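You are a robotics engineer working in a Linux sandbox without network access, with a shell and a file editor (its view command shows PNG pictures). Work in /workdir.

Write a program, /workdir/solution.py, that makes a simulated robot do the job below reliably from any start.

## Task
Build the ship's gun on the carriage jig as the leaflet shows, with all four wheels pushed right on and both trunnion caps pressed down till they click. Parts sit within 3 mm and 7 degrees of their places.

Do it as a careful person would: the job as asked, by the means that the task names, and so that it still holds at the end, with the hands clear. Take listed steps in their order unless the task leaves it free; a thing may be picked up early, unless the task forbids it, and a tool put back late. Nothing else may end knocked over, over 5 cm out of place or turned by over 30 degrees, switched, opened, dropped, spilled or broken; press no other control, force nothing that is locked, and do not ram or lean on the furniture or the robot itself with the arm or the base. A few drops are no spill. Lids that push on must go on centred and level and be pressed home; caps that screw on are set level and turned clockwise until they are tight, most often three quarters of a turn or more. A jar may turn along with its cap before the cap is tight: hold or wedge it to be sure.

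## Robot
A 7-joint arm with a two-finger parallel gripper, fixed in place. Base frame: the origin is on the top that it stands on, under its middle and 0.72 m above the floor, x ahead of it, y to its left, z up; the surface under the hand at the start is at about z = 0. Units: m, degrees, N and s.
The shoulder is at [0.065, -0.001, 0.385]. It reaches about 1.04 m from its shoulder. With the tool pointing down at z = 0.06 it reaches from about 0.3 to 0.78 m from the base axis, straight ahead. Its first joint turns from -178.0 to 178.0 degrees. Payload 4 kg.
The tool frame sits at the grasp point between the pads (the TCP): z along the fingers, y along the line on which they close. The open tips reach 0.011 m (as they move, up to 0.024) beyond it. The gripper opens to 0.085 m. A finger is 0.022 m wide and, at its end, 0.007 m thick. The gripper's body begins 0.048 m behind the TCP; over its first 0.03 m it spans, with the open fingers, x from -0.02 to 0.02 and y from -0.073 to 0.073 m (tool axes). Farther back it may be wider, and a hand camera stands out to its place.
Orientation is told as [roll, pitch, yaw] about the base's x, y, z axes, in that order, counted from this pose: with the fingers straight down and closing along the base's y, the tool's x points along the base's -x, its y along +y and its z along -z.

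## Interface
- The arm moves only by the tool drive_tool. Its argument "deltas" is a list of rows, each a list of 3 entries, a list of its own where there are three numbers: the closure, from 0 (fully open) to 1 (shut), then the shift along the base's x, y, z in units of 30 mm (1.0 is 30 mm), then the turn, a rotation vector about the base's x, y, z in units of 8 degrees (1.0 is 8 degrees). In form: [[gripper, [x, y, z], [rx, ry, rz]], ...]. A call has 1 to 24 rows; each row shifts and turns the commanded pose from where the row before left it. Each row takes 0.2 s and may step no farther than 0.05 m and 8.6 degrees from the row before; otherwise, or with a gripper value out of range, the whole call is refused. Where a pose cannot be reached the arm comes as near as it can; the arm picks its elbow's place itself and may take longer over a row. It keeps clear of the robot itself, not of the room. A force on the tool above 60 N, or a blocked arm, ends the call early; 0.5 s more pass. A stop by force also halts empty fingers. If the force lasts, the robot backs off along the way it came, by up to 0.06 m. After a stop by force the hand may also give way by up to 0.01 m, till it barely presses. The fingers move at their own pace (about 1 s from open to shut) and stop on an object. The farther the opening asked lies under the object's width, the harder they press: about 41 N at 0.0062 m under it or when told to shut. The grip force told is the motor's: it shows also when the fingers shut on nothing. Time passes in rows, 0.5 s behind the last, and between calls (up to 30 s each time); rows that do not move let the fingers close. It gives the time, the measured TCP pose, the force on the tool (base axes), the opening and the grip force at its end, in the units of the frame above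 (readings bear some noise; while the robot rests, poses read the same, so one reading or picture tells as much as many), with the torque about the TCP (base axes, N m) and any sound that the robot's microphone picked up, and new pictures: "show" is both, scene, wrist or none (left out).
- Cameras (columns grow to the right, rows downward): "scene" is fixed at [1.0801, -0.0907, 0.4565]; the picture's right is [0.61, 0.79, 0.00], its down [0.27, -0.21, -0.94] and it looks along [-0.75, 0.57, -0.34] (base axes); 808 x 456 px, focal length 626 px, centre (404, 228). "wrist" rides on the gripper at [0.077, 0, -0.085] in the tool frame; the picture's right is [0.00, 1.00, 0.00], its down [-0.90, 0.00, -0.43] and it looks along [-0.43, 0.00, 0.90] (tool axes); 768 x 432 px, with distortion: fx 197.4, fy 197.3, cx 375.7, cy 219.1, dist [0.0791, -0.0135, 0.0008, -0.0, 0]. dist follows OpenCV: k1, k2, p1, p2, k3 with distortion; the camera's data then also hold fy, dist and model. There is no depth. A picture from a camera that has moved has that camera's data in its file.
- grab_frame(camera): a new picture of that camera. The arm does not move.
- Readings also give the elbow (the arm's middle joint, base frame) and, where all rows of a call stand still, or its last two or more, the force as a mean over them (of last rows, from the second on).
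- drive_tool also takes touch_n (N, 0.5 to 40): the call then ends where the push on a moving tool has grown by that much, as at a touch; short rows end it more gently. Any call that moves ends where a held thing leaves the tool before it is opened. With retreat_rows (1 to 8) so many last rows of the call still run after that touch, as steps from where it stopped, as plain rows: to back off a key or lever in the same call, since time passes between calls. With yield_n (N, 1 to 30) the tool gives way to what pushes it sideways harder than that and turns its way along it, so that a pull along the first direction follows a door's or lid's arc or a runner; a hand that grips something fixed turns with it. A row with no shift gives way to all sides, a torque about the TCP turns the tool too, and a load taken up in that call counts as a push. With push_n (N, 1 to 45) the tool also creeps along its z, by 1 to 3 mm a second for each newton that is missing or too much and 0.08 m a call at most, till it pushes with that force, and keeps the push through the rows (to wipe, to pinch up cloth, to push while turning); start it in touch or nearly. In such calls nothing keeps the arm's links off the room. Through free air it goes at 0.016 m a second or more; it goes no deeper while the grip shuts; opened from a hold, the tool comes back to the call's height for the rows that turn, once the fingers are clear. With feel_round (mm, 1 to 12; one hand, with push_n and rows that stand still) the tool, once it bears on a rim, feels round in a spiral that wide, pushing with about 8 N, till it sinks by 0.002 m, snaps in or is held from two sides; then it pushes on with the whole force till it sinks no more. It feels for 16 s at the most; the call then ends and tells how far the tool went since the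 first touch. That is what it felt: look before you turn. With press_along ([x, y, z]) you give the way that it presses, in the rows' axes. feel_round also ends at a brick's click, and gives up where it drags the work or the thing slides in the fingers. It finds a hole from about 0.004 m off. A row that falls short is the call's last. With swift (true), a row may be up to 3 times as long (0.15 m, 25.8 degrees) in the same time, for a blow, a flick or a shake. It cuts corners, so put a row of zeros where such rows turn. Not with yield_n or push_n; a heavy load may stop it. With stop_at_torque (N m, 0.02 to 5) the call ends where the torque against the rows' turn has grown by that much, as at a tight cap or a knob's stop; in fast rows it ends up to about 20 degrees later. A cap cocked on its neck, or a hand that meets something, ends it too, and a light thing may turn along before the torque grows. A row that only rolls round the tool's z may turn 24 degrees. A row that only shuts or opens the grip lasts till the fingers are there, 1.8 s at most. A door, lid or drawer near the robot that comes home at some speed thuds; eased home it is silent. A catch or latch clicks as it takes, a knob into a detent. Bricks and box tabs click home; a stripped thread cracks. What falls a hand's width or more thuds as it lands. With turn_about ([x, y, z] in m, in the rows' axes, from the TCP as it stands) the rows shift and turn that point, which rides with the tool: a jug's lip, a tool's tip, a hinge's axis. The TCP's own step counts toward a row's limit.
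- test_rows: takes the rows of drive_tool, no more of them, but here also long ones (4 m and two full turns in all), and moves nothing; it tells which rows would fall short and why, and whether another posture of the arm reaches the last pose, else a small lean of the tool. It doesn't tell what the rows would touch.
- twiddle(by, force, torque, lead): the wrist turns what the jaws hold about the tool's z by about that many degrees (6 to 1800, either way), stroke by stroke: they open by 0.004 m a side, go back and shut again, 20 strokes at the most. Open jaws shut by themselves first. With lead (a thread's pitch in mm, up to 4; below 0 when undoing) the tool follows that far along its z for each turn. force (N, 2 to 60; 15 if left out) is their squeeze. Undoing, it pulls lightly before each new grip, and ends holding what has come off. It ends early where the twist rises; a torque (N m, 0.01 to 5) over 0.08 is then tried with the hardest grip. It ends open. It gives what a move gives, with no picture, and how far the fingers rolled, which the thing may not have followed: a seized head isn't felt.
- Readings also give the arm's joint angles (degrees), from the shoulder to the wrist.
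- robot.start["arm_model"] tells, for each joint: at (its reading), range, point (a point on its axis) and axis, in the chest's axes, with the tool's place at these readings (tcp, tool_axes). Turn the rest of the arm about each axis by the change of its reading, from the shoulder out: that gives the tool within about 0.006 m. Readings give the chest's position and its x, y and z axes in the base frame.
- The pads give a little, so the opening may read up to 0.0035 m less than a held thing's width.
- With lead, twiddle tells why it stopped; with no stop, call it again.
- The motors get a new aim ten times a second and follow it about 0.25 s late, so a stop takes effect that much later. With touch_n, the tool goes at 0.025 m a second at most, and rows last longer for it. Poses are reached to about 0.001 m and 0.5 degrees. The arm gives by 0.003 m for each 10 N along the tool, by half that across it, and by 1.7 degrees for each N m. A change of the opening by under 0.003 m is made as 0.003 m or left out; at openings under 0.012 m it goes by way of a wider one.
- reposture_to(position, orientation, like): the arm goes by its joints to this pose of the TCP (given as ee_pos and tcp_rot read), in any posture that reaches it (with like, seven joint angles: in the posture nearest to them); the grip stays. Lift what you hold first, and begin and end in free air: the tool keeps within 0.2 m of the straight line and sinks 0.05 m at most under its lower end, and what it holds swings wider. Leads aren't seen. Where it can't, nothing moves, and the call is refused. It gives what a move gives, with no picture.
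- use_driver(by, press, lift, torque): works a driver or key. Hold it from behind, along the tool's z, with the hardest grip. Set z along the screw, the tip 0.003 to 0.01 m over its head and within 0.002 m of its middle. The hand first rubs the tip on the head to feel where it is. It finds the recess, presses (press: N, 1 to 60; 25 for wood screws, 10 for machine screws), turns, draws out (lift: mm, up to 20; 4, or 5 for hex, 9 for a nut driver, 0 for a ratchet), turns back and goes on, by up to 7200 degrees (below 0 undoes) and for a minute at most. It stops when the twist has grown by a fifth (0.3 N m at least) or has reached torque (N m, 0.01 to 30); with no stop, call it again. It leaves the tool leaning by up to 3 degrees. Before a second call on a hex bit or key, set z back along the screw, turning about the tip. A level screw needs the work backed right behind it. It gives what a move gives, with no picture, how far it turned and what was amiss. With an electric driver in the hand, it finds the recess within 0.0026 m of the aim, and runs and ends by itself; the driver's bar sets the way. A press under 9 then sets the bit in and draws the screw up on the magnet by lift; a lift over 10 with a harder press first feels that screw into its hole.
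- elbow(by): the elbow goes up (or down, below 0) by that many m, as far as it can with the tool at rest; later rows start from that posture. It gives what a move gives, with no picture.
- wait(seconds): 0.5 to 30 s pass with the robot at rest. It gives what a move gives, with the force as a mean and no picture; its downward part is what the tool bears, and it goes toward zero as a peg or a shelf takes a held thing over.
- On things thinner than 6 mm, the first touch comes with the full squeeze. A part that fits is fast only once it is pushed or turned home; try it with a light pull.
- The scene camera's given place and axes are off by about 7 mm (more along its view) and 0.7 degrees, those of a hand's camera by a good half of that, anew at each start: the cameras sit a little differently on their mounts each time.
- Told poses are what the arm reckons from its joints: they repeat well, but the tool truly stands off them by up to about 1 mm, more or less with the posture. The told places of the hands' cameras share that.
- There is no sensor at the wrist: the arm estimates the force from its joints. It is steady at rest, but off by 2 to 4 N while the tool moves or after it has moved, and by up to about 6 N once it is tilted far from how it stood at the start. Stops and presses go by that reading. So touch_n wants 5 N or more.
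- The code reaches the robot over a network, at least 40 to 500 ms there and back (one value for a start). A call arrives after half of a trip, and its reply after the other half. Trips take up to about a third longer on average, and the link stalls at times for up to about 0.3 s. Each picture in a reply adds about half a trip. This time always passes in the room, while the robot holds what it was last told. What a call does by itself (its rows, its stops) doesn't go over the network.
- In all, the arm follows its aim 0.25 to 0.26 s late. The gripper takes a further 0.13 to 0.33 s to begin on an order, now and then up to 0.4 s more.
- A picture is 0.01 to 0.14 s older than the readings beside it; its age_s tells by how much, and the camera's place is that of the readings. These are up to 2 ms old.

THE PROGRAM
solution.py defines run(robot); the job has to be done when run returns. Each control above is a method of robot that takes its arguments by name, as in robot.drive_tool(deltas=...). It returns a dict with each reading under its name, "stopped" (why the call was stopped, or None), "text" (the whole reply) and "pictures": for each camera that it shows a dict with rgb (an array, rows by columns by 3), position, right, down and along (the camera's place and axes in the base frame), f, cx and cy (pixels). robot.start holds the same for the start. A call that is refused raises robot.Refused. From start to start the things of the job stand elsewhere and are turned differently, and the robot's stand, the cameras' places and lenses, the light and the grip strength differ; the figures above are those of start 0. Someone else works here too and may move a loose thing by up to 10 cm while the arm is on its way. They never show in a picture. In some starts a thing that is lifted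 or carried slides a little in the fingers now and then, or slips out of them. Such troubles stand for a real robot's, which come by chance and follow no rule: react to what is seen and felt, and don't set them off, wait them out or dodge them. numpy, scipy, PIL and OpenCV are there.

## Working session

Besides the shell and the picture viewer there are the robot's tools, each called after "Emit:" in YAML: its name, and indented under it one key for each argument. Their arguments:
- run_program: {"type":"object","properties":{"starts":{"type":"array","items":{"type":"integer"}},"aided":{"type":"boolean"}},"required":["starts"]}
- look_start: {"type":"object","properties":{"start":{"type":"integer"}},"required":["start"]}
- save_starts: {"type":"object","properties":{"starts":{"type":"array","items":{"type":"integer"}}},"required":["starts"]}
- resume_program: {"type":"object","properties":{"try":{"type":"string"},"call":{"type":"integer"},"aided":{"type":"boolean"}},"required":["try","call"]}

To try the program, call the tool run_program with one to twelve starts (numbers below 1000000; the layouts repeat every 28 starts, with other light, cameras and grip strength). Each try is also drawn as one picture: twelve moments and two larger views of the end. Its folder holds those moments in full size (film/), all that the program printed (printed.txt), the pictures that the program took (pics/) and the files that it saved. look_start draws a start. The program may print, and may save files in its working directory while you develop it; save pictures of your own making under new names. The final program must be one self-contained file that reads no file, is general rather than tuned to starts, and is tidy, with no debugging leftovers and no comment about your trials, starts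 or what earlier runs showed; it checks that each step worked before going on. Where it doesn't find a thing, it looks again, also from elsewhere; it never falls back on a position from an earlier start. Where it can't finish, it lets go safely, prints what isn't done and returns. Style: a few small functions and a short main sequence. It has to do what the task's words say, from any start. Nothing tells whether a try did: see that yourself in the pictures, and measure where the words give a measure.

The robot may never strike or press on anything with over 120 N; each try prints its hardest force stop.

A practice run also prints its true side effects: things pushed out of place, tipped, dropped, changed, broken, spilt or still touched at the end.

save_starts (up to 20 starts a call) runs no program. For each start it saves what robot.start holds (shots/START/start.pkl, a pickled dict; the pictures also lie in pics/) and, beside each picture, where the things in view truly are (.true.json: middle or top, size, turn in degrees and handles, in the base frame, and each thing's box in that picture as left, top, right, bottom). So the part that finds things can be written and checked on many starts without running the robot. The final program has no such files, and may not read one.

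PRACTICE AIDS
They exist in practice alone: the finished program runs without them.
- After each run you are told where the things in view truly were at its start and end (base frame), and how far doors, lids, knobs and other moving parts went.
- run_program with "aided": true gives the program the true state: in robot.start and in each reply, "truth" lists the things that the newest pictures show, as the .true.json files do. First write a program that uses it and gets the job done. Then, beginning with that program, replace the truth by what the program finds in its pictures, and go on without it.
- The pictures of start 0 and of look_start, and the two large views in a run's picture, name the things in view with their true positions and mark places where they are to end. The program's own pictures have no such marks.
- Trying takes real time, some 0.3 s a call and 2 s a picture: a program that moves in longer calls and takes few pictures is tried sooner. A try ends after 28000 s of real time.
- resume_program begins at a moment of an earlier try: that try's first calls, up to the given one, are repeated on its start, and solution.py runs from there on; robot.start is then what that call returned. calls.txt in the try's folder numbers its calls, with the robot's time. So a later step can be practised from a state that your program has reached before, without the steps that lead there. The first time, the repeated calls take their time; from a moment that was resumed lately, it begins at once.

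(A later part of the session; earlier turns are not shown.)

```bash
cd /workdir && ls && cat build.sh && wc -l src/*.py && cat src/a_geom.py src/b_hand.py
```

```text
build.sh
cal0.py
cal006.pkl
crop.py
dat.py
dbg.py
dims.py
ed.py
ex.py
ex2.py
ex3.py
ex4.py
geo.py
lg.py
lib.py
lib0.py
meas.py
mont.py
old
pics
runs
seed.py
shots
solution.py
src
start0
t_bias.py
t_board.py
t_col.py
t_flip.py
t_id.py
t_plan.py
t_room.py
t_surv.py
t_tail.py
tab.py
tmp_meas.py
tmp_touch.py
v
x_notes.txt
#!/bin/bash
# usage: build.sh [extra files...]  -> solution.py (and lib.py without the extras)
cd /workdir; cat $(LC_ALL=C ls src/*.py) > lib.py; cat lib.py "$@" > solution.py
  238 src/a_geom.py
  262 src/b_hand.py
  124 src/bb_kinds.py
  202 src/c_view.py
  344 src/d_fit.py
  376 src/e_bench.py
  149 src/f_plan.py
  348 src/g_job.py
 2043 total
"""Builds the ship's gun on the carriage jig, in the order of the leaflet.

Lengths are in mm, angles in degrees, and a pose is a 4 x 4 matrix. Parts are found by
fitting their shapes to the hand camera's pictures, which are calibrated on the mat's grid.
"""
import collections
import itertools
from dataclasses import dataclass
from functools import lru_cache

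import cv2
import numpy as np
from scipy.optimize import least_squares
from scipy.spatial import ConvexHull, cKDTree
from scipy.spatial.transform import Rotation


class Mishap(Exception):
    """Something went wrong that is worth another try."""


class Replan(Exception):
    """A part lies differently from how it was thought to."""


class Unfinished(Exception):
    """A step could not be done."""


# ---------------------------------------------------------------- poses

X, Y, Z = np.eye(3)


def shift(x=0.0, y=0.0, z=0.0):
    pose = np.eye(4)
    pose[:3, 3] = x, y, z
    return pose


def turn(axis, degrees=1.0):
    pose = np.eye(4)
    pose[:3, :3] = cv2.Rodrigues(np.radians(degrees) * np.asarray(axis, float))[0]
    return pose


def nudge(vector):
    """The pose of a shift (first three numbers) and a rotation vector (last three)."""
    return shift(*vector[:3]) @ turn(vector[3:6])


def rotation_vector(pose):
    return np.degrees(Rotation.from_matrix(pose[:3, :3]).as_rotvec())


def offset(a, b):
    """The nudge that leads from pose a to pose b, in the axes of a."""
    between = inv(a) @ b
    return np.r_[between[:3, 3], rotation_vector(between)]


def displacement(a, b):
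    """The shift and the turn that lead from pose a to pose b, in the base's axes."""
    return np.r_[(b - a)[:3, 3], rotation_vector(b @ inv(a))]


def displaced(pose, change):
    return shift(*pose[:3, 3] + change[:3]) @ turn(change[3:]) @ shift(*-pose[:3, 3]) @ pose


def inv(pose):
    return np.linalg.inv(pose)


def apply(pose, points):
    return np.asarray(points) @ pose[:3, :3].T + pose[:3, 3]


def norm(vectors):
    return np.linalg.norm(vectors, axis=-1)


def unit(vectors):
    return vectors / (norm(vectors)[..., None] + 1e-12)


def wrap(degrees):
    return (degrees + 180) % 360 - 180


def heading(vector):
    return np.degrees(np.arctan2(vector[1], vector[0]))


# ---------------------------------------------------------------- shapes

def triangulate(outline):
    """Cuts a counter-clockwise polygon into triangles, ear by ear."""
    def left(a, b, c):
        (x1, y1), (x2, y2) = outline[b] - outline[a], outline[c] - outline[a]
        return x1 * y2 - x2 * y1

    rest, faces = list(range(len(outline))), []
    while len(rest) > 2:
        a, b, c = rest[:3]
        covered = (min(left(a, b, p), left(b, c, p), left(c, a, p)) > -1e-9 for p in rest[3:])
        if len(rest) == 3 or (left(a, b, c) > 1e-9 and not any(covered)):
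            faces.append((a, b, c))
            del rest[1]
        else:
            rest.append(rest.pop(0))
    return faces


def prism(outline, half):
    """Triangles of a counter-clockwise (x, z) outline drawn out to y = +-half."""
    outline = np.array(outline, float)
    near, far = (np.insert(outline, 1, y, axis=1) for y in (-half, half))
    faces = []
    for a, b, c in triangulate(outline):
        faces += [near[[a, b, c]], far[[c, b, a]]]
    for b in range(len(outline)):
        faces += [[near[b - 1], far[b - 1], far[b]], [near[b - 1], far[b], near[b]]]
    return np.array(faces)


def lathe(outline, sides=32):
    """Triangles of an (x, radius) outline, given towards +x, spun round the x axis."""
    angles = 2 * np.pi * (np.arange(sides) + 0.5) / sides
    rings = np.array([np.c_[np.full(sides, x), r * np.cos(angles), r * np.sin(angles)]
                      for x, r in outline])
    a, b = rings[:-1], rings[1:]
    a2, b2 = np.roll(a, -1, 1), np.roll(b, -1, 1)
    return np.concatenate([np.stack([a, a2, b2], 2), np.stack([a, b2, b], 2)]).reshape(-1, 3, 3)


def block(x0, x1, y0, y1, z0, z1):
    return prism([(x0, z0), (x1, z0), (x1, z1), (x0, z1)], (y1 - y0) / 2) + Y * (y0 + y1) / 2


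def notch(middle, width, level, depth, chamfer=1.2):
    """Outline of a chamfered notch, towards +x; it is cut upwards for a positive depth."""
    a, b, lip = middle - width / 2, middle + width / 2, level + np.sign(depth) * chamfer
    return [(a - chamfer, level), (a, lip), (a, level + depth),
            (b, level + depth), (b, lip), (b + chamfer, level)]


def mirrored(outline):
    return [(-x, r) for x, r in outline[::-1]] + outline


def crosswise(faces):
    """Turns triangles so that what ran along x runs along y."""
    return apply(turn(Z, 90), faces)


class Shape:
    """A solid: its triangles, points on its skin, and points along its edges."""

    def __init__(self, *pieces, spacing=1.5):
        faces = np.concatenate(pieces)
        normals = np.cross(faces[:, 1] - faces[:, 0], faces[:, 2] - faces[:, 0])
        keep = norm(normals) > 1e-6
        self.faces, self.normals = faces[keep], unit(normals[keep])
        self.low, self.high = faces.min((0, 1)), faces.max((0, 1))
        self.middle = (self.low + self.high) / 2
        self.radius = norm(self.high - self.middle)
        self._sample_edges(spacing)
        self._sample_skin(norm(normals[keep]) / 2, spacing)

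    def _sample_edges(self, spacing):
        owner, rows = {}, []
        for face, normal in zip(self.faces.round(5), self.normals):
            for a, b in zip(face, np.roll(face, -1, 0)):
                owner[tuple(a), tuple(b)] = normal
        for (a, b), normal in owner.items():
            other = owner.get((b, a), -normal)
            if a < b and normal @ other < 0.9999:
                step = np.subtract(b, a)
                count = max(1, round(norm(step) / spacing))
                rows += [(a + step * (k + 0.5) / count, unit(step), normal, other)
                         for k in range(count)]
        self.edge, self.along, self.left, self.right = np.array(rows).transpose(1, 0, 2)
        self.sharp = (self.left * self.right).sum(1) < 0.6

    def _sample_skin(self, areas, spacing):
        random = np.random.default_rng(0)
        face = random.choice(len(areas), int(2 * areas.sum() / spacing ** 2), p=areas / areas.sum())
        inner = np.einsum("nk,nkd->nd", random.dirichlet([1, 1, 1], len(face)), self.faces[face])
        self.skin, self.skin_normals = inner, self.normals[face]
        points = np.vstack([self.edge[self.sharp], self.faces.reshape(-1, 3), inner])
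        self.hull = points[np.unique((points / 2).round(), axis=0, return_index=True)[1]]


# ---------------------------------------------------------------- the kit

AXLE = Shape(
    crosswise(prism([(-30, 0), *notch(0, 40.4, 0, 3), (30, 0), (30, 20),
                     *notch(20, 9.8, 20, -5, 0.6)[::-1], *notch(-20, 9.8, 20, -5, 0.6)[::-1],
                     (-30, 20)], 7)),
    crosswise(lathe(mirrored([(29, 4.4), (42, 4.4), (45, 2.9), (45, 0)]))) + 10 * Z)
PIN = apply(turn(Y, -90), lathe([(46, 0), (46, 1.5), (51, 1.5), (53, 0.4), (53, 0)], 12))
CHEEK = Shape(
    prism([(-63, 0), *notch(-43, 14.4, 0, 5), *notch(45, 14.4, 0, 5), (63, 0), (63, 47),
           *notch(37, 10.6, 47, -9, 0.5)[::-1], (7, 47), (7, 39), (-9, 39), (-9, 31), (-25, 31),
           (-25, 23), (-41, 23), (-41, 16), (-63, 16)], 4.55), PIN + 25 * X, PIN + 49 * X)
WHEEL = Shape(crosswise(lathe([(-5, 4.6), (-5, 15.8), (5, 15.8), (5, 4.6), (-5, 4.6)], 48)))
QUOIN = Shape(
    prism([(-20, 0), *notch(0, 14.4, 0, 5), (20, 0), (20, 13), (-4, 23), (-20, 23)], 11),
    lathe([(-30.3, 0), (-30.3, 1.5), (-28.4, 3.5), (-26, 3.6), (-23.4, 2), (-19, 2)], 16) + 17 * Z)
BARREL = Shape(
    lathe([(-101.6, 0), (-101.6, 1.8), (-99.6, 4.2), (-96.6, 4.9), (-93.6, 4.3), (-91.6, 2.5),
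           (-89.4, 2.8), (-85.3, 14.7), (-81, 14.8), (-79, 13.6), (-42, 12.8), (11, 11.8), (16, 11),
           (70, 8.8), (76, 8.7), (83, 10.7), (87.4, 9.7), (87.4, 0)]),
    crosswise(lathe(mirrored([(24, 5), (24, 0)]))), spacing=2)
CAP = Shape(prism([(-17, 0), (-5.5, 0), (-4.5, 1.3), (4.5, 1.3), (5.5, 0), (17, 0), (17, 5),
                   *[(7.2 * np.cos(a), 2.3 + 7.2 * np.sin(a))
                     for a in np.radians(np.linspace(22, 158, 11))], (-17, 5)], 4.6), spacing=1)
JIG = Shape(
    prism([(-62, 9), (62, 9), (62, 35), *notch(44, 14.4, 35, -7)[::-1],
           *notch(-44, 14.4, 35, -7)[::-1], (-62, 35)], 20),
    block(-74.5, 74.5, -49.5, 49.5, 0, 9.8), spacing=2.5)

# The board's frame has its origin in the middle of its top, with x along its length.
BOARD_HALF = np.array([340.0, 165.0])
BOARD_THICKNESS = 9.0
GRID = 20.0
JIG_BASE, CAP_POSTS = 9.8, 7.0
HOLDERS = Shape(
    *[block(-241, -191, y + side, y + side + 5, 0, 10) for y in (55, 110) for side in (-9.8, 4.8)],
    *[block(x - 20, x + 20, y + side, y + side + 5, 0, 6)
      for x in (140, 202) for y in (-40, -95) for side in (-10.2, 5.2)],
    *[block(x + side, x + side + 5, y - 10, y + 10, 0, 6)
      for x in (140, 202) for y in (-40, -95) for side in (-20, 15)],
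    *[block(x - 3, x + 3, y - 3, y + 3, 0, 7) for x in (264.5, 285.5) for y in (-40, -95)],
    *[block(x - 2, x + 2, y - 4, y + 4, 0, 21) for x in (223, 237.5) for y in (60, 100)],
    *[block(221, 239.5, y - 4, y + 4, 0, 14) for y in (60, 100)],
    block(142, 150, 74, 86, 0, 4), spacing=2)


# ---------------------------------------------------------------- the hand and the arm

FULL_GAP = 85.0
DOWN = np.diag([-1.0, 1.0, -1.0, 1.0])


def tip(gap):
    """How far the finger tips reach beyond the TCP at an opening."""
    return np.sqrt(57.5 ** 2 - (gap / 2 - 5.5) ** 2) - 33.6


class Cloud:
    """Points, sorted into cells so that the far ones are soon passed over."""

    def __init__(self, points, cell=14.0):
        keys = np.floor(points / cell) @ [1e6, 1e3, 1]
        order = np.argsort(keys)
        self.points = points[order]
        self.cells = [*np.unique(keys[order], return_index=True)[1], len(points)]
        self.samples, self.span = self.points[self.cells[:-1]], cell * 3 ** 0.5


class Solids:
    """Convex pieces, each given by its corners."""

    def __init__(self, pieces):
        planes = [np.unique(ConvexHull(piece).equations.round(5), axis=0) for piece in pieces]
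        most = max(map(len, planes))
        self.planes = np.stack([np.resize(p, (most, 4)) for p in planes], 1).reshape(-1, 4)
        self.pieces = pieces
        spokes = [(a + b) / 2 for piece in pieces for a, b in itertools.product(piece, piece)]
        self.points = np.unique(np.round(spokes, 2), axis=0)

    def distances(self, points, pose=np.eye(4)):
        """How far each point is from the pieces at a pose, negative inside."""
        planes = (self.planes @ inv(pose)).astype(np.float32)
        heights = planes[:, :3] @ points.T.astype(np.float32)
        heights += planes[:, 3:]
        return heights.reshape(-1, len(self.pieces), len(points)).max(0).min(0)

    def distance(self, cloud, pose, enough):
        """How far a cloud is from the pieces at a pose, if that is less than enough."""
        rough = self.distances(cloud.samples, pose)
        close = np.flatnonzero(rough < min(rough.min(), enough) + cloud.span)
        if len(close) == 0 or rough.min() < 0:
            return rough.min()
        points = np.vstack([cloud.points[cloud.cells[k]:cloud.cells[k + 1]] for k in close])
        return self.distances(points, pose).min()


def corners(x0, x1, y0, y1, z0, z1):
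    return np.array(list(itertools.product((x0, x1), (y0, y1), (z0, z1))), float)


@lru_cache(None)
def hand_shape(gap):
    """The hand at an opening, in the tool's frame: fingers and links first, then the body."""
    y, z, elbow = gap / 2, tip(gap), (55 + gap / 12, -63 - gap * 0.28)
    links = [(11, [(y, z), (y + 7.5, z), (y + 7.5, z - 38), (y, z - 38)]),
             (13.5, [(y + 1, z - 31), (y + 9, z - 28), (y + 31, z - 46), (y + 31, z - 57),
                     (y + 1, z - 50)]),
             (19.5, [(y + 1, z - 41), (y + 10, z - 37), (y + 15, z - 46), (20, -82), (6, -76)]),
             (14, [(y + 19, z - 50), (y + 31, z - 46), (elbow[0] + 8, elbow[1] + 2),
                   (elbow[0] + 6, elbow[1] - 7), (30, -92), (30, -76)])]
    pieces = [np.array([(x, side * a, b) for x in (-half, half) for a, b in outline])
              for half, outline in links for side in (-1, 1)]
    return Solids(pieces + [corners(-20, 20, -38, 38, -90, -48), corners(-62, 40, -42, 42, -150, -76),
                            corners(60, 105, -17, 17, -125, -76), corners(-48, 90, -48, 48, -190, -150),
                            corners(-48, 48, -48, 48, -355, -190)])


class Kinematics:
    """The arm's joints for a tool pose, in the posture with the elbow on top."""

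    def __init__(self, start):
        model = start["arm_model"]
        chest = shift(*np.multiply(start["chest position"], 1000))
        chest[:3, :3] = np.transpose(start["chest axes"])
        self.at = np.array(model["at"])
        self.points = apply(chest, np.multiply(model["point"], 1000))
        self.axes = unit(np.array(model["axis"]) @ chest[:3, :3].T)
        tool = shift(*np.multiply(model["tcp"], 1000))
        tool[:3, :3] = Rotation.from_matrix(np.transpose(model["tool_axes"])).as_matrix()
        self.tool = chest @ tool
        self.base = np.r_[self.points[0, :2], self.points[1, 2]]

    def forward(self, joints):
        """The tool's pose, and each joint's point and axis."""
        pose, points, axes = np.eye(4), [], []
        for point, axis, angle in zip(self.points, self.axes, joints - self.at):
            points.append(apply(pose, point))
            axes.append(pose[:3, :3] @ axis)
            step = turn(axis, angle)
            step[:3, 3] = point - step[:3, :3] @ point
            pose = pose @ step
        return pose @ self.tool, np.array(points), np.array(axes)

    def wrist(self, goal):
        """Where the wrist is from the shoulder, and the share of the arm's length that this takes."""
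        upper, lower, hand = norm(np.diff([*self.points[1::2], self.tool[:3, 3]], axis=0))
        wrist = apply(goal, -Z * hand) - self.base
        return wrist, norm(wrist - 5 * unit(wrist * [1, 1, 0])) / (upper + lower)

    def within_reach(self, goal):
        return 0.335 < self.wrist(goal)[1] < 0.982

    def drawn_in(self, goal):
        """A pose, brought towards the shoulder if it is too far off."""
        wrist, share = self.wrist(goal)
        level = wrist * [1, 1, 0]
        return shift(*-level * max(0, 1 - 0.98 / share) * (norm(wrist) / norm(level)) ** 2) @ goal

    def solve(self, goal):
        """The joints at a tool pose, or None where it is out of reach."""
        if not self.within_reach(goal):
            return None
        wrist = self.wrist(goal)[0]
        bearing = heading(wrist)
        joints = np.array([bearing, 45, 0, 80, 0, 55, wrap(heading(goal[:3, 0]) - bearing)])
        free = [0, 1, 3, 4, 5, 6]
        for _ in range(40):
            tool, points, axes = self.forward(joints)
            error = np.r_[(goal - tool)[:3, 3] / 5, rotation_vector(goal @ inv(tool))]
            if norm(error) < 0.3:
                return wrap(joints)
            slopes = np.c_[np.radians(np.cross(axes, tool[:3, 3] - points)) / 5, axes][free].T
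            step = np.linalg.solve(slopes.T @ slopes + 0.003 * np.eye(6), slopes.T @ error)
            joints[free] += step * min(1, 30 / abs(step).max())
        return None

    def strain(self, goal):
        """A cost for a pose that grows as the joints near their ends."""
        joints = self.solve(goal)
        if joints is None or (abs(joints) > [165, 120, 90, 144.5, 75, 108, 158]).any():
            return np.inf
        return (max(0, abs(joints[6]) - 110) / 20 + max(0, abs(joints[4]) - 40) / 15
                + max(0, 35 - joints[3]) / 12 + max(0, joints[3] - 138) / 6)

    def winding(self, goal):
        """The tool's spin, counted through the joints and so not wrapped."""
        joints = self.solve(goal)
        return joints[0] + joints[6] - 0.5 * joints[4]


def lean_and_spin(pose):
    """Splits a tool's orientation into its lean from straight down and its spin."""
    axis = np.cross(-Z, pose[:3, 2])
    lean = unit(axis) * np.degrees(np.arctan2(norm(axis), -pose[2, 2]))
    return lean, heading((turn(-lean) @ pose @ DOWN)[:3, 0])


class Arm:
    """Moves the tool, and keeps the commanded pose and the latest readings."""

    def __init__(self, robot):
        self.robot, self.reply = robot, robot.start
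        self.kinematics = Kinematics(robot.start)
        self.drift, self.clicks = np.zeros(6), 0
        self.aim = self.pose
        self.closure = 1 - min(self.gap / FULL_GAP, 1)

    @property
    def told(self):
        pose = shift(*np.multiply(self.reply["ee_pos"], 1000))
        pose[:3, :3] = Rotation.from_euler("xyz", self.reply["tcp_rot"], degrees=True).as_matrix()
        return pose @ DOWN

    @property
    def pose(self):
        return displaced(self.told, self.drift)

    def correct(self, pose):
        """Takes note of where the tool is seen to be, evening out the readings' noise."""
        change = 0.7 * displacement(self.pose, pose)
        self.aim, self.drift = displaced(self.aim, change), self.drift + change

    @property
    def gap(self):
        return self.reply["finger_gap"] * 1000

    @property
    def is_empty(self):
        """Whether the fingers have come to the opening that they were asked for."""
        return self.gap < FULL_GAP * (1 - self.closure) + 1.5

    @property
    def force(self):
        return np.array(self.reply["contact_force"])

    def listen(self, reply):
        self.clicks += any(word in str(reply.get("heard")) for word in ("snap", "click"))
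        return reply

    def follow(self, poses, **options):
        """Drives through poses, one to a row. Returns whether it got to the end."""
        for first in range(0, len(poses), 24):
            chain = [self.aim] + poses[first:first + 24]
            rows = [[float(self.closure), ((b - a)[:3, 3] / 30).tolist(),
                     (rotation_vector(b @ inv(a)) / 8).tolist()] for a, b in zip(chain, chain[1:])]
            self.reply = self.listen(self.robot.drive_tool(deltas=rows, show="none", **options))
            self.aim = chain[-1]
            if self.reply["stopped"] or "out of reach" in self.reply["text"]:
                self.aim = self.pose
                return False
        return True

    def spin_to(self, goal):
        """About how far the tool has to spin to a goal, the way round that the last joint allows."""
        now = self.reply["joint angles"]
        if self.kinematics.solve(goal) is None:
            return 0
        return self.kinematics.winding(goal) - (now[0] + now[6] - 0.8 * now[2] - 0.5 * now[4])

    def route(self, start, goal, step=40.0, rough_spin=0):
        """Poses on the straight way to a goal."""
        (lean0, spin0), (lean1, spin1) = lean_and_spin(start), lean_and_spin(goal)
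        spin = rough_spin + wrap(spin1 - spin0 - rough_spin)
        way = (goal - start)[:3, 3]
        count = int(np.ceil(max(norm(way) / step, (abs(spin) + norm(lean1 - lean0)) / 8) - 1e-6))
        return [shift(*(start[:3, 3] + t * way)) @ turn(lean0 + t * (lean1 - lean0))
                @ turn(Z, spin0 + t * spin) @ DOWN for t in np.arange(1, count + 1) / count]

    def move(self, goal, step=40.0, **options):
        return self.follow(self.route(self.aim, goal, step), **options)

    def swing(self, goal):
        return self.follow(self.route(self.aim, goal, rough_spin=self.spin_to(goal)))

    def unflip(self, place):
        """Straightens the wrist, high over a place, and there turns it back if it has flipped over."""
        *_, roll, _, spin = self.reply["joint angles"]
        if abs(roll) > 130:
            joints = np.array([heading(place - self.kinematics.base), 25, 0, 125, 135 * np.sign(roll), 0, spin])
            self.move(shift(z=max(0, 230 - self.aim[2, 3])) @ self.aim)
            self.move(self.kinematics.forward(joints.clip(-180, 180) * [1, 1, 1, 1, 1, 1, 0.7])[0])
            joints[[4, 6]] = wrap(np.take(self.reply["joint angles"], [4, 6]) + 180)
            try:
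                self.reply = self.listen(self.robot.reposture_to(
                    position=self.reply["ee_pos"], orientation=self.reply["tcp_rot"], like=joints.tolist()))
            except self.robot.Refused:
                raise Mishap("the wrist could not be turned back")
            self.aim = self.pose

    def settle(self, goal, within, way=Z):
        """Moves to a pose close by, and makes up for what the joints miss it by across the way."""
        self.move(goal, 8)
        for _ in range(6):
            miss = displacement(self.pose, goal)
            note(None, "settle", _, miss)
            if max(norm(np.cross(miss[:3], way)), abs(miss[:3] @ way) / 2, norm(miss[3:])) < within:
                break
            self.follow([displaced(goal, 0.7 * miss.clip(-3, 3))])
            self.aim = goal

    def open_to(self, gap):
        self.closure = 1 - np.clip(gap / FULL_GAP, 0, 1)
        self.follow([self.aim])

    def picture(self, camera="wrist"):
        return self.listen(self.robot.grab_frame(camera=camera))["pictures"][camera]
```

```bash
cd /workdir && cat src/bb_kinds.py src/c_view.py
```

```text
# ---------------------------------------------------------------- kinds of parts

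@dataclass(eq=False)
class Grip:
    """The tool's pose in a part's frame. Only a firm grip will do for fitting the part."""
    tool: np.ndarray
    width: float
    cost: float
    firm: bool


def grips(width, frames, pitches, depths, sides=(0,), firm=True):
    """Grips that close along the frames' y axes, with the tips a depth past their origins."""
    return [Grip(frame @ turn(Y, pitch) @ DOWN @ shift(side, 0, depth - tip(width)) @ flip, width,
                 0.3 * rank + 3 * (depths[0] - depth) / (abs(depths[0]) + 2) + abs(side) / 8, firm)
            for rank, frame in enumerate(frames) for pitch in pitches for depth in depths
            for side in sides for flip in (SAME, FLIP)]


@dataclass(eq=False)
class Kind:
    """A sort of part.

    Rests are the ways in which it can lie, upright first. Twins are the turns that leave it
    the same. Entry is how far it slides into its seat.
    """
    name: str
    count: int
    shape: Shape
    colour: str
    rests: tuple = ()
    twins: tuple = ()
    entry: float = 0
    grips: tuple = ()

    def __post_init__(self):
        self.grips = [grip for grip in self.grips
                      if hand_shape(round(grip.width + 6)).distances(self.shape.hull, grip.tool).min() > 0.5]


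@dataclass(eq=False)
class Seat:
    """A part's pose in the jig's frame, and the way from there to where it is offered up."""
    name: str
    kind: Kind
    pose: np.ndarray
    way: np.ndarray


@dataclass(eq=False)
class Part:
    """A part on the bench. It has a seat once it is fitted."""
    kind: Kind
    pose: np.ndarray
    seat: Seat = None

    @property
    def middle(self):
        return apply(self.pose, self.kind.shape.middle)


def turns(axis, *angles):
    return tuple(turn(axis, angle) for angle in angles)


SAME, FLIP, ACROSS = turns(Z, 0, 180, 90)
UPRIGHT = (0, 8, -8, 15, -15, 23, -23, 30, -30, 45, -45)
CORNERWISE = (35, -35, 45, -45, 55, -55, 135, -135)

AXLES = Kind(
    "axletree", 2, AXLE, "wood", turns(Y, 0, 90, -90, 180), (SAME, FLIP), 10,
    grips(14, [shift(z=20) @ ACROSS], UPRIGHT, (8.2, 6.5, 5, 3.5))
    + grips(60, [shift(z=10)], CORNERWISE, (-6,), firm=False)
    + grips(17, [shift(z=11.5) @ turn(Y, a) @ ACROSS for a in (90, -90)], UPRIGHT, (4, 1), firm=False)
    + grips(14, [shift(z=8) @ turn(X, 180) @ ACROSS], UPRIGHT, (2,), firm=False))
CHEEKS = Kind(
    "cheek", 2, CHEEK, "red", turns(Y, 0, 90) + turns(X, 90, -90), (SAME,), 10,
    grips(9, [shift(x, 0, 39) for x in (14, 22, 30)], UPRIGHT, (20, 16, 12, 8))
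    + grips(47, [shift(15, 0, 23.5) @ side @ shift(z=-3.2) for side in turns(X, 90, -90)],
            (-35, -45, -55), (0,), (11, -11), firm=False))
WHEELS = Kind(
    "wheel", 4, WHEEL, "wood", turns(X, 0, 90, -90),
    tuple(flip @ roll for flip in (SAME, FLIP) for roll in turns(Y, *range(0, 360, 15))), 15,
    grips(31, [ACROSS], (0, 10, 20, 30, 45), (7, 4.5), (0, 3, -3, 6, -6))
    + grips(31, [ACROSS], (45, 55, 35), (2.5, 1), (7.5, -7.5), firm=False)
    + grips(31, [ACROSS], (90, 75, 60), (3, 0), firm=False)
    + grips(10, [SAME], (0,), (0, -7), firm=False))
QUOINS = Kind(
    "quoin", 1, QUOIN, "yellow", turns(X, 0, 90, -90, 180) + turns(Y, 157.4, 90), (SAME,), 18,
    grips(22, [shift(x, 0, 23) for x in (-11, -13)], UPRIGHT, (10, 8, 6, 4))
    + grips(22, [shift(z=11)], range(-135, 181, 45), (2, -2), firm=False)
    + grips(50, [shift(-5, 0, z) @ ACROSS for z in (10, 14)], CORNERWISE, (0, -2), firm=False))
BARRELS = Kind(
    "barrel", 1, BARREL, "black", turns(Y, 1.5), (SAME,), 15,
    grips(26.5, [shift(x) @ roll for x in (-59.5, -66) for roll in turns(X, 0, 10, -10, 20, -20)],
          UPRIGHT, (8, 6, 4))
    + grips(25, [shift(x) @ roll for roll in turns(X, 0, 20, -20) for x in (-25, -33, -41, 22)],
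            UPRIGHT, (6,), firm=False))
CAPS = Kind(
    "trunnion cap", 2, CAP, "yellow", turns(X, 0, 90, -90) + turns(Y, 163, -163), (SAME, FLIP), 6,
    grips(34, [shift(z=5) @ ACROSS], (0,), (3.9,), (0, 3, -3, 5, -5))
    + grips(9, [shift(z=5)], UPRIGHT, (3.9, 1, -1), firm=False)
    + grips(34, [shift(z=2.5) @ ACROSS], CORNERWISE, (1, -0.5), (0, 8, -8), firm=False))
JIGS = Kind("jig", 1, JIG, "pale", (SAME,), (SAME, FLIP))
FIXTURES = Kind("holders", 1, HOLDERS, "pale")
KINDS = JIGS, CHEEKS, BARRELS, QUOINS, CAPS, AXLES, WHEELS
COVERED_BY = {AXLES: CHEEKS, CHEEKS: BARRELS, QUOINS: BARRELS, BARRELS: CAPS}

# The leaflet's order. The jig's x runs towards the muzzle.
SEATS = (
    Seat("front axletree", AXLES, shift(44, 0, 25), Z),
    Seat("rear axletree", AXLES, shift(-44, 0, 25), Z),
    Seat("left cheek", CHEEKS, shift(-1, 20, 35), Z),
    Seat("right cheek", CHEEKS, shift(-1, -20, 35), Z),
    Seat("front right wheel", WHEELS, shift(44, -35, 35), -Y),
    Seat("rear right wheel", WHEELS, shift(-44, -35, 35), -Y),
    Seat("front left wheel", WHEELS, shift(44, 35, 35), Y),
    Seat("rear left wheel", WHEELS, shift(-44, 35, 35), Y),
    Seat("quoin", QUOINS, shift(-44, 0, 40), Z),
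    Seat("barrel", BARRELS, shift(36, 0, 78), Z),
    Seat("left trunnion cap", CAPS, shift(36, 20, 82), Z),
    Seat("right trunnion cap", CAPS, shift(36, -20, 82), Z))


# ---------------------------------------------------------------- pictures

@lru_cache(None)
def lens_maps(fx, fy, cx, cy, distortion, size):
    matrix = np.array([[fx, 0, cx], [0, fy, cy], [0, 0, 1]])
    return cv2.initUndistortRectifyMap(matrix, np.array(distortion), None, matrix, size, cv2.CV_32FC1)


def sample(image, pixels):
    """The image's values at an array of (column, row) places."""
    grid = pixels.reshape(len(pixels), -1, 2).astype(np.float32)
    values = cv2.remap(image, grid, None, cv2.INTER_LINEAR, borderMode=cv2.BORDER_REPLICATE)
    return values.reshape(pixels.shape[:-1] + image.shape[2:])


class View:
    """An undistorted picture, with the camera's pose and the hand's."""

    def __init__(self, picture, tool=None, gap=FULL_GAP):
        self.focal = np.array([picture["f"], picture.get("fy", picture["f"])])
        self.centre = np.array([picture["cx"], picture["cy"]])
        self.size = picture["rgb"].shape[1::-1]
        maps = lens_maps(*self.focal, *self.centre, tuple(picture.get("dist", [0] * 5)), self.size)
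        self.rgb = cv2.remap(picture["rgb"].astype(np.float32), *maps, cv2.INTER_CUBIC)
        self.told = shift(*np.multiply(picture["position"], 1000))
        axes = np.transpose([picture["right"], picture["down"], picture["along"]])
        self.told[:3, :3] = Rotation.from_matrix(axes).as_matrix()
        self.camera, self.tool, self.gap = self.told, tool, gap
        self.inside = ((maps[0] > 2) & (maps[0] < self.size[0] - 3)
                       & (maps[1] > 2) & (maps[1] < self.size[1] - 3))
        self.clear = self.inside.astype(np.float32)
        red, green, blue = np.log(cv2.GaussianBlur(self.rgb, (0, 0), 0.7).clip(0) + 4).transpose(2, 0, 1)
        self.tint = np.dstack([red - green, green - blue, green])

    def project(self, points, camera=None):
        local = apply(inv(self.camera if camera is None else camera), points)
        return local[..., :2] / np.maximum(local[..., 2:], 5) * self.focal + self.centre

    def on_level(self, pixels, height):
        """The points at a height that are seen at the pixels."""
        flat = (pixels - self.centre) / self.focal
        rays = np.insert(flat, 2, 1, axis=-1) @ self.camera[:3, :3].T
        return self.camera[:3, 3] + rays * ((self.camera[2, 3] - height)
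                                            / np.maximum(-rays[..., 2:], 1e-3))

    def sees(self, points):
        """Which points lie in the picture and are not behind the hand."""
        pixels = self.project(points)
        inside = ((pixels > 0) & (pixels < np.array(self.size) - 1)).all(-1)
        ahead = apply(inv(self.camera), points)[..., 2] > 10
        return inside & ahead & (sample(self.clear, pixels) > 0.99)

    def mask_hand(self):
        self.clear = self.inside.astype(np.float32)
        for piece in hand_shape(round(self.gap)).pieces[:9]:
            outline = cv2.convexHull(self.project(apply(self.tool, piece)).astype(np.float32))
            cv2.fillConvexPoly(self.clear, (outline * 16).astype(np.int32), 0, shift=4)


# ---------------------------------------------------------------- the board

def find_board(view):
    """The board's rough pose: the rectangle that holds most blue, with the red cheeks at -x."""
    cell = 8.0
    ticks = np.arange(-1200, 1200, cell)
    ground = np.dstack([*np.meshgrid(ticks, ticks), np.full((len(ticks),) * 2, BOARD_THICKNESS)])
    seen, tint = view.sees(ground), sample(view.tint, view.project(ground))
    tint -= np.median(view.tint, axis=(0, 1))
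    blue = (-tint[..., 0] - tint[..., 1] > 0.2) & (tint[..., 2] > -1.1)
    votes = np.where(seen, np.where(blue, 1.0, -0.5), 0).astype(np.float32)
    best = (0, None)
    for yaw in np.arange(0, 180, 2.0):
        kernel = np.zeros((101, 101), np.float32)
        outline = cv2.boxPoints(((50, 50), tuple(2 * BOARD_HALF / cell - 1), yaw))
        cv2.fillConvexPoly(kernel, (outline * 16).astype(np.int32), 1, shift=4)
        _, score, _, (column, row) = cv2.minMaxLoc(cv2.filter2D(votes, -1, kernel) / kernel.sum())
        if score > best[0]:
            best = score, shift(ticks[column], ticks[row], BOARD_THICKNESS) @ turn(Z, yaw)
    score, board = best
    if score < 0.2:
        return None
    local = apply(inv(board), ground)
    red = seen & (tint[..., 0] - tint[..., 1] > 0.6) & (abs(local[..., :2]) < BOARD_HALF).all(-1)
    if not red.any():
        return None
    return board if np.median(local[red][:, 0]) < 0 else board @ turn(Z, 180)


def peaks(profiles):
    """The place, between samples, and the height of each row's highest value."""
    rows, top = np.arange(len(profiles)), profiles[:, 1:-1].argmax(1) + 1
    before, at, after = (profiles[rows, top + k] for k in (-1, 0, 1))
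    return top + (0.5 * (before - after) / np.minimum(before - 2 * at + after, -1e-9)).clip(-1, 1), at


def blur_rows(profiles, sigma):
    return cv2.GaussianBlur(profiles, (2 * int(3 * sigma) + 1, 1), sigma, borderType=cv2.BORDER_REPLICATE)


@lru_cache(None)
def board_lines(outline):
    """Points on the board's outline or on its grid lines, and the way across the line at each."""
    points, across = [], []
    for axis, other in ((X, Y), (Y, X)):
        half, other_half = BOARD_HALF @ axis[:2], BOARD_HALF @ other[:2]
        ticks = GRID * np.arange(-20, 21)
        lines = (-half, half) if outline else ticks[abs(ticks) < half - 10]
        for line, place in itertools.product(lines, ticks[abs(ticks + 10) < other_half - 8] + 10):
            points.append(line * axis + place * other)
            across.append(axis * (np.sign(line) if outline else 1))
    return np.array(points), np.array(across)


def board_marks(view, board, mat, reach, outline=False):
    """Finds the board's outline, or its grid lines, within reach of where they should be.

    Returns points on the lines, the pixels found for them, and the lines' normals in the picture.
    """
    points, across = board_lines(outline)
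    placed = apply(board, points)
    near = view.sees(placed) & (norm(placed - view.camera[:3, 3]) < (900 if outline else 330))
    if not near.any():
        return np.zeros((0, 3)), np.zeros((0, 2)), np.zeros((0, 2))
    points, across, along = points[near], across[near], np.cross(Z, across[near])
    steps = np.linspace(-reach, reach, 61)
    patch = apply(board, points[:, None, None] + steps[:, None, None] * across[:, None, None]
                  + np.linspace(-7, 7, 11)[:, None] * along[:, None, None])
    tint = sample(view.tint, view.project(patch)) - mat
    warmth = tint[..., 0] + tint[..., 1]
    if outline:
        place, height = peaks(np.gradient(blur_rows(warmth.clip(0.05, 0.27).mean(2), 1.0), axis=1))
        good = (height > 0.015) & (abs(np.median(warmth[:, :10], axis=(1, 2))) < 0.12)
    else:
        level = tint[..., 2].mean(2)
        place, height = peaks(blur_rows(level, 15 / reach) - blur_rows(level, 60 / reach))
        good = (height > 0.008) & (abs(warmth.mean(2)).max(1) < 0.12)
    good &= view.sees(patch).all((1, 2))
    found = points + np.interp(place, np.arange(61), steps)[:, None] * across
    pixels = view.project(apply(board, found))
    tangents = unit(view.project(apply(board, found + along)) - pixels)
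    return points[good], pixels[good], tangents[good] @ [[0, 1], [-1, 0]]


def mat_tint(views, board):
    spots = apply(board, 0.85 * board_lines(False)[0])
    return np.median(np.vstack([sample(view.tint, view.project(spots))[view.sees(spots)]
                                for view in views]), axis=0)


def mark_misses(view, marks, board, camera):
    points, pixels, normals = marks
    return ((view.project(apply(board, points), camera) - pixels) * normals).sum(1)


def calibrate(views, board, mat):
    """Fits the camera's seat on the hand and the board's pose to the views.

    Returns both, and the middling error in pixels that is left.
    """
    values = np.zeros(9)
    spread = np.array([10, 10, 10, 1, 1, 1, 100, 100, 10])

    def placed(values):
        return board @ shift(*values[6:8]) @ turn(Z, values[8])

    for reach, outline in ((45, True), (25, True), (12, True), (7, False), (4, False)):
        marks = [board_marks(view, placed(values), mat, reach, outline) for view in views]

        def errors(values):
            return np.concatenate([values / spread] + [
                mark_misses(view, found, placed(values), view.told @ nudge(values))
                for view, found in zip(views, marks)])

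        solution = least_squares(errors, values, loss="soft_l1", f_scale=1.0 if outline else 0.4)
        values = solution.x
        for view in views:
            view.camera = view.told @ nudge(values)
    error = np.median(abs(solution.fun)) if len(solution.fun) > 300 else np.inf
    return nudge(values), placed(values), error


def find_mount(views):
    """The camera's told pose on the tool. The readings' own level offset is left out."""
    rows = np.vstack([np.c_[view.tool[:3, :3], X, Y] for view in views])
    spans = np.concatenate([(view.told - view.tool)[:3, 3] for view in views])
    mount = shift(*np.linalg.lstsq(rows, spans, rcond=None)[0][:3])
    turned = Rotation.from_matrix([(inv(view.tool) @ view.told)[:3, :3] for view in views])
    mount[:3, :3] = turned.mean().as_matrix()
    return mount


def register(view, board, mat):
    """The camera's pose by the grid that the view shows. With little grid it stays as it is."""
    marks = board_marks(view, board, mat, 5)
    spread = np.array([4, 4, 4, 0.6, 0.6, 0.6])
    solution = least_squares(
        lambda values: np.r_[mark_misses(view, marks, board, view.camera @ nudge(values)), values / spread],
        np.zeros(6), loss="soft_l1", f_scale=0.3)
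    good = (abs(solution.fun) < 0.5).sum() > max(25, 0.6 * len(solution.fun))
    return view.camera @ nudge(solution.x * good)
```

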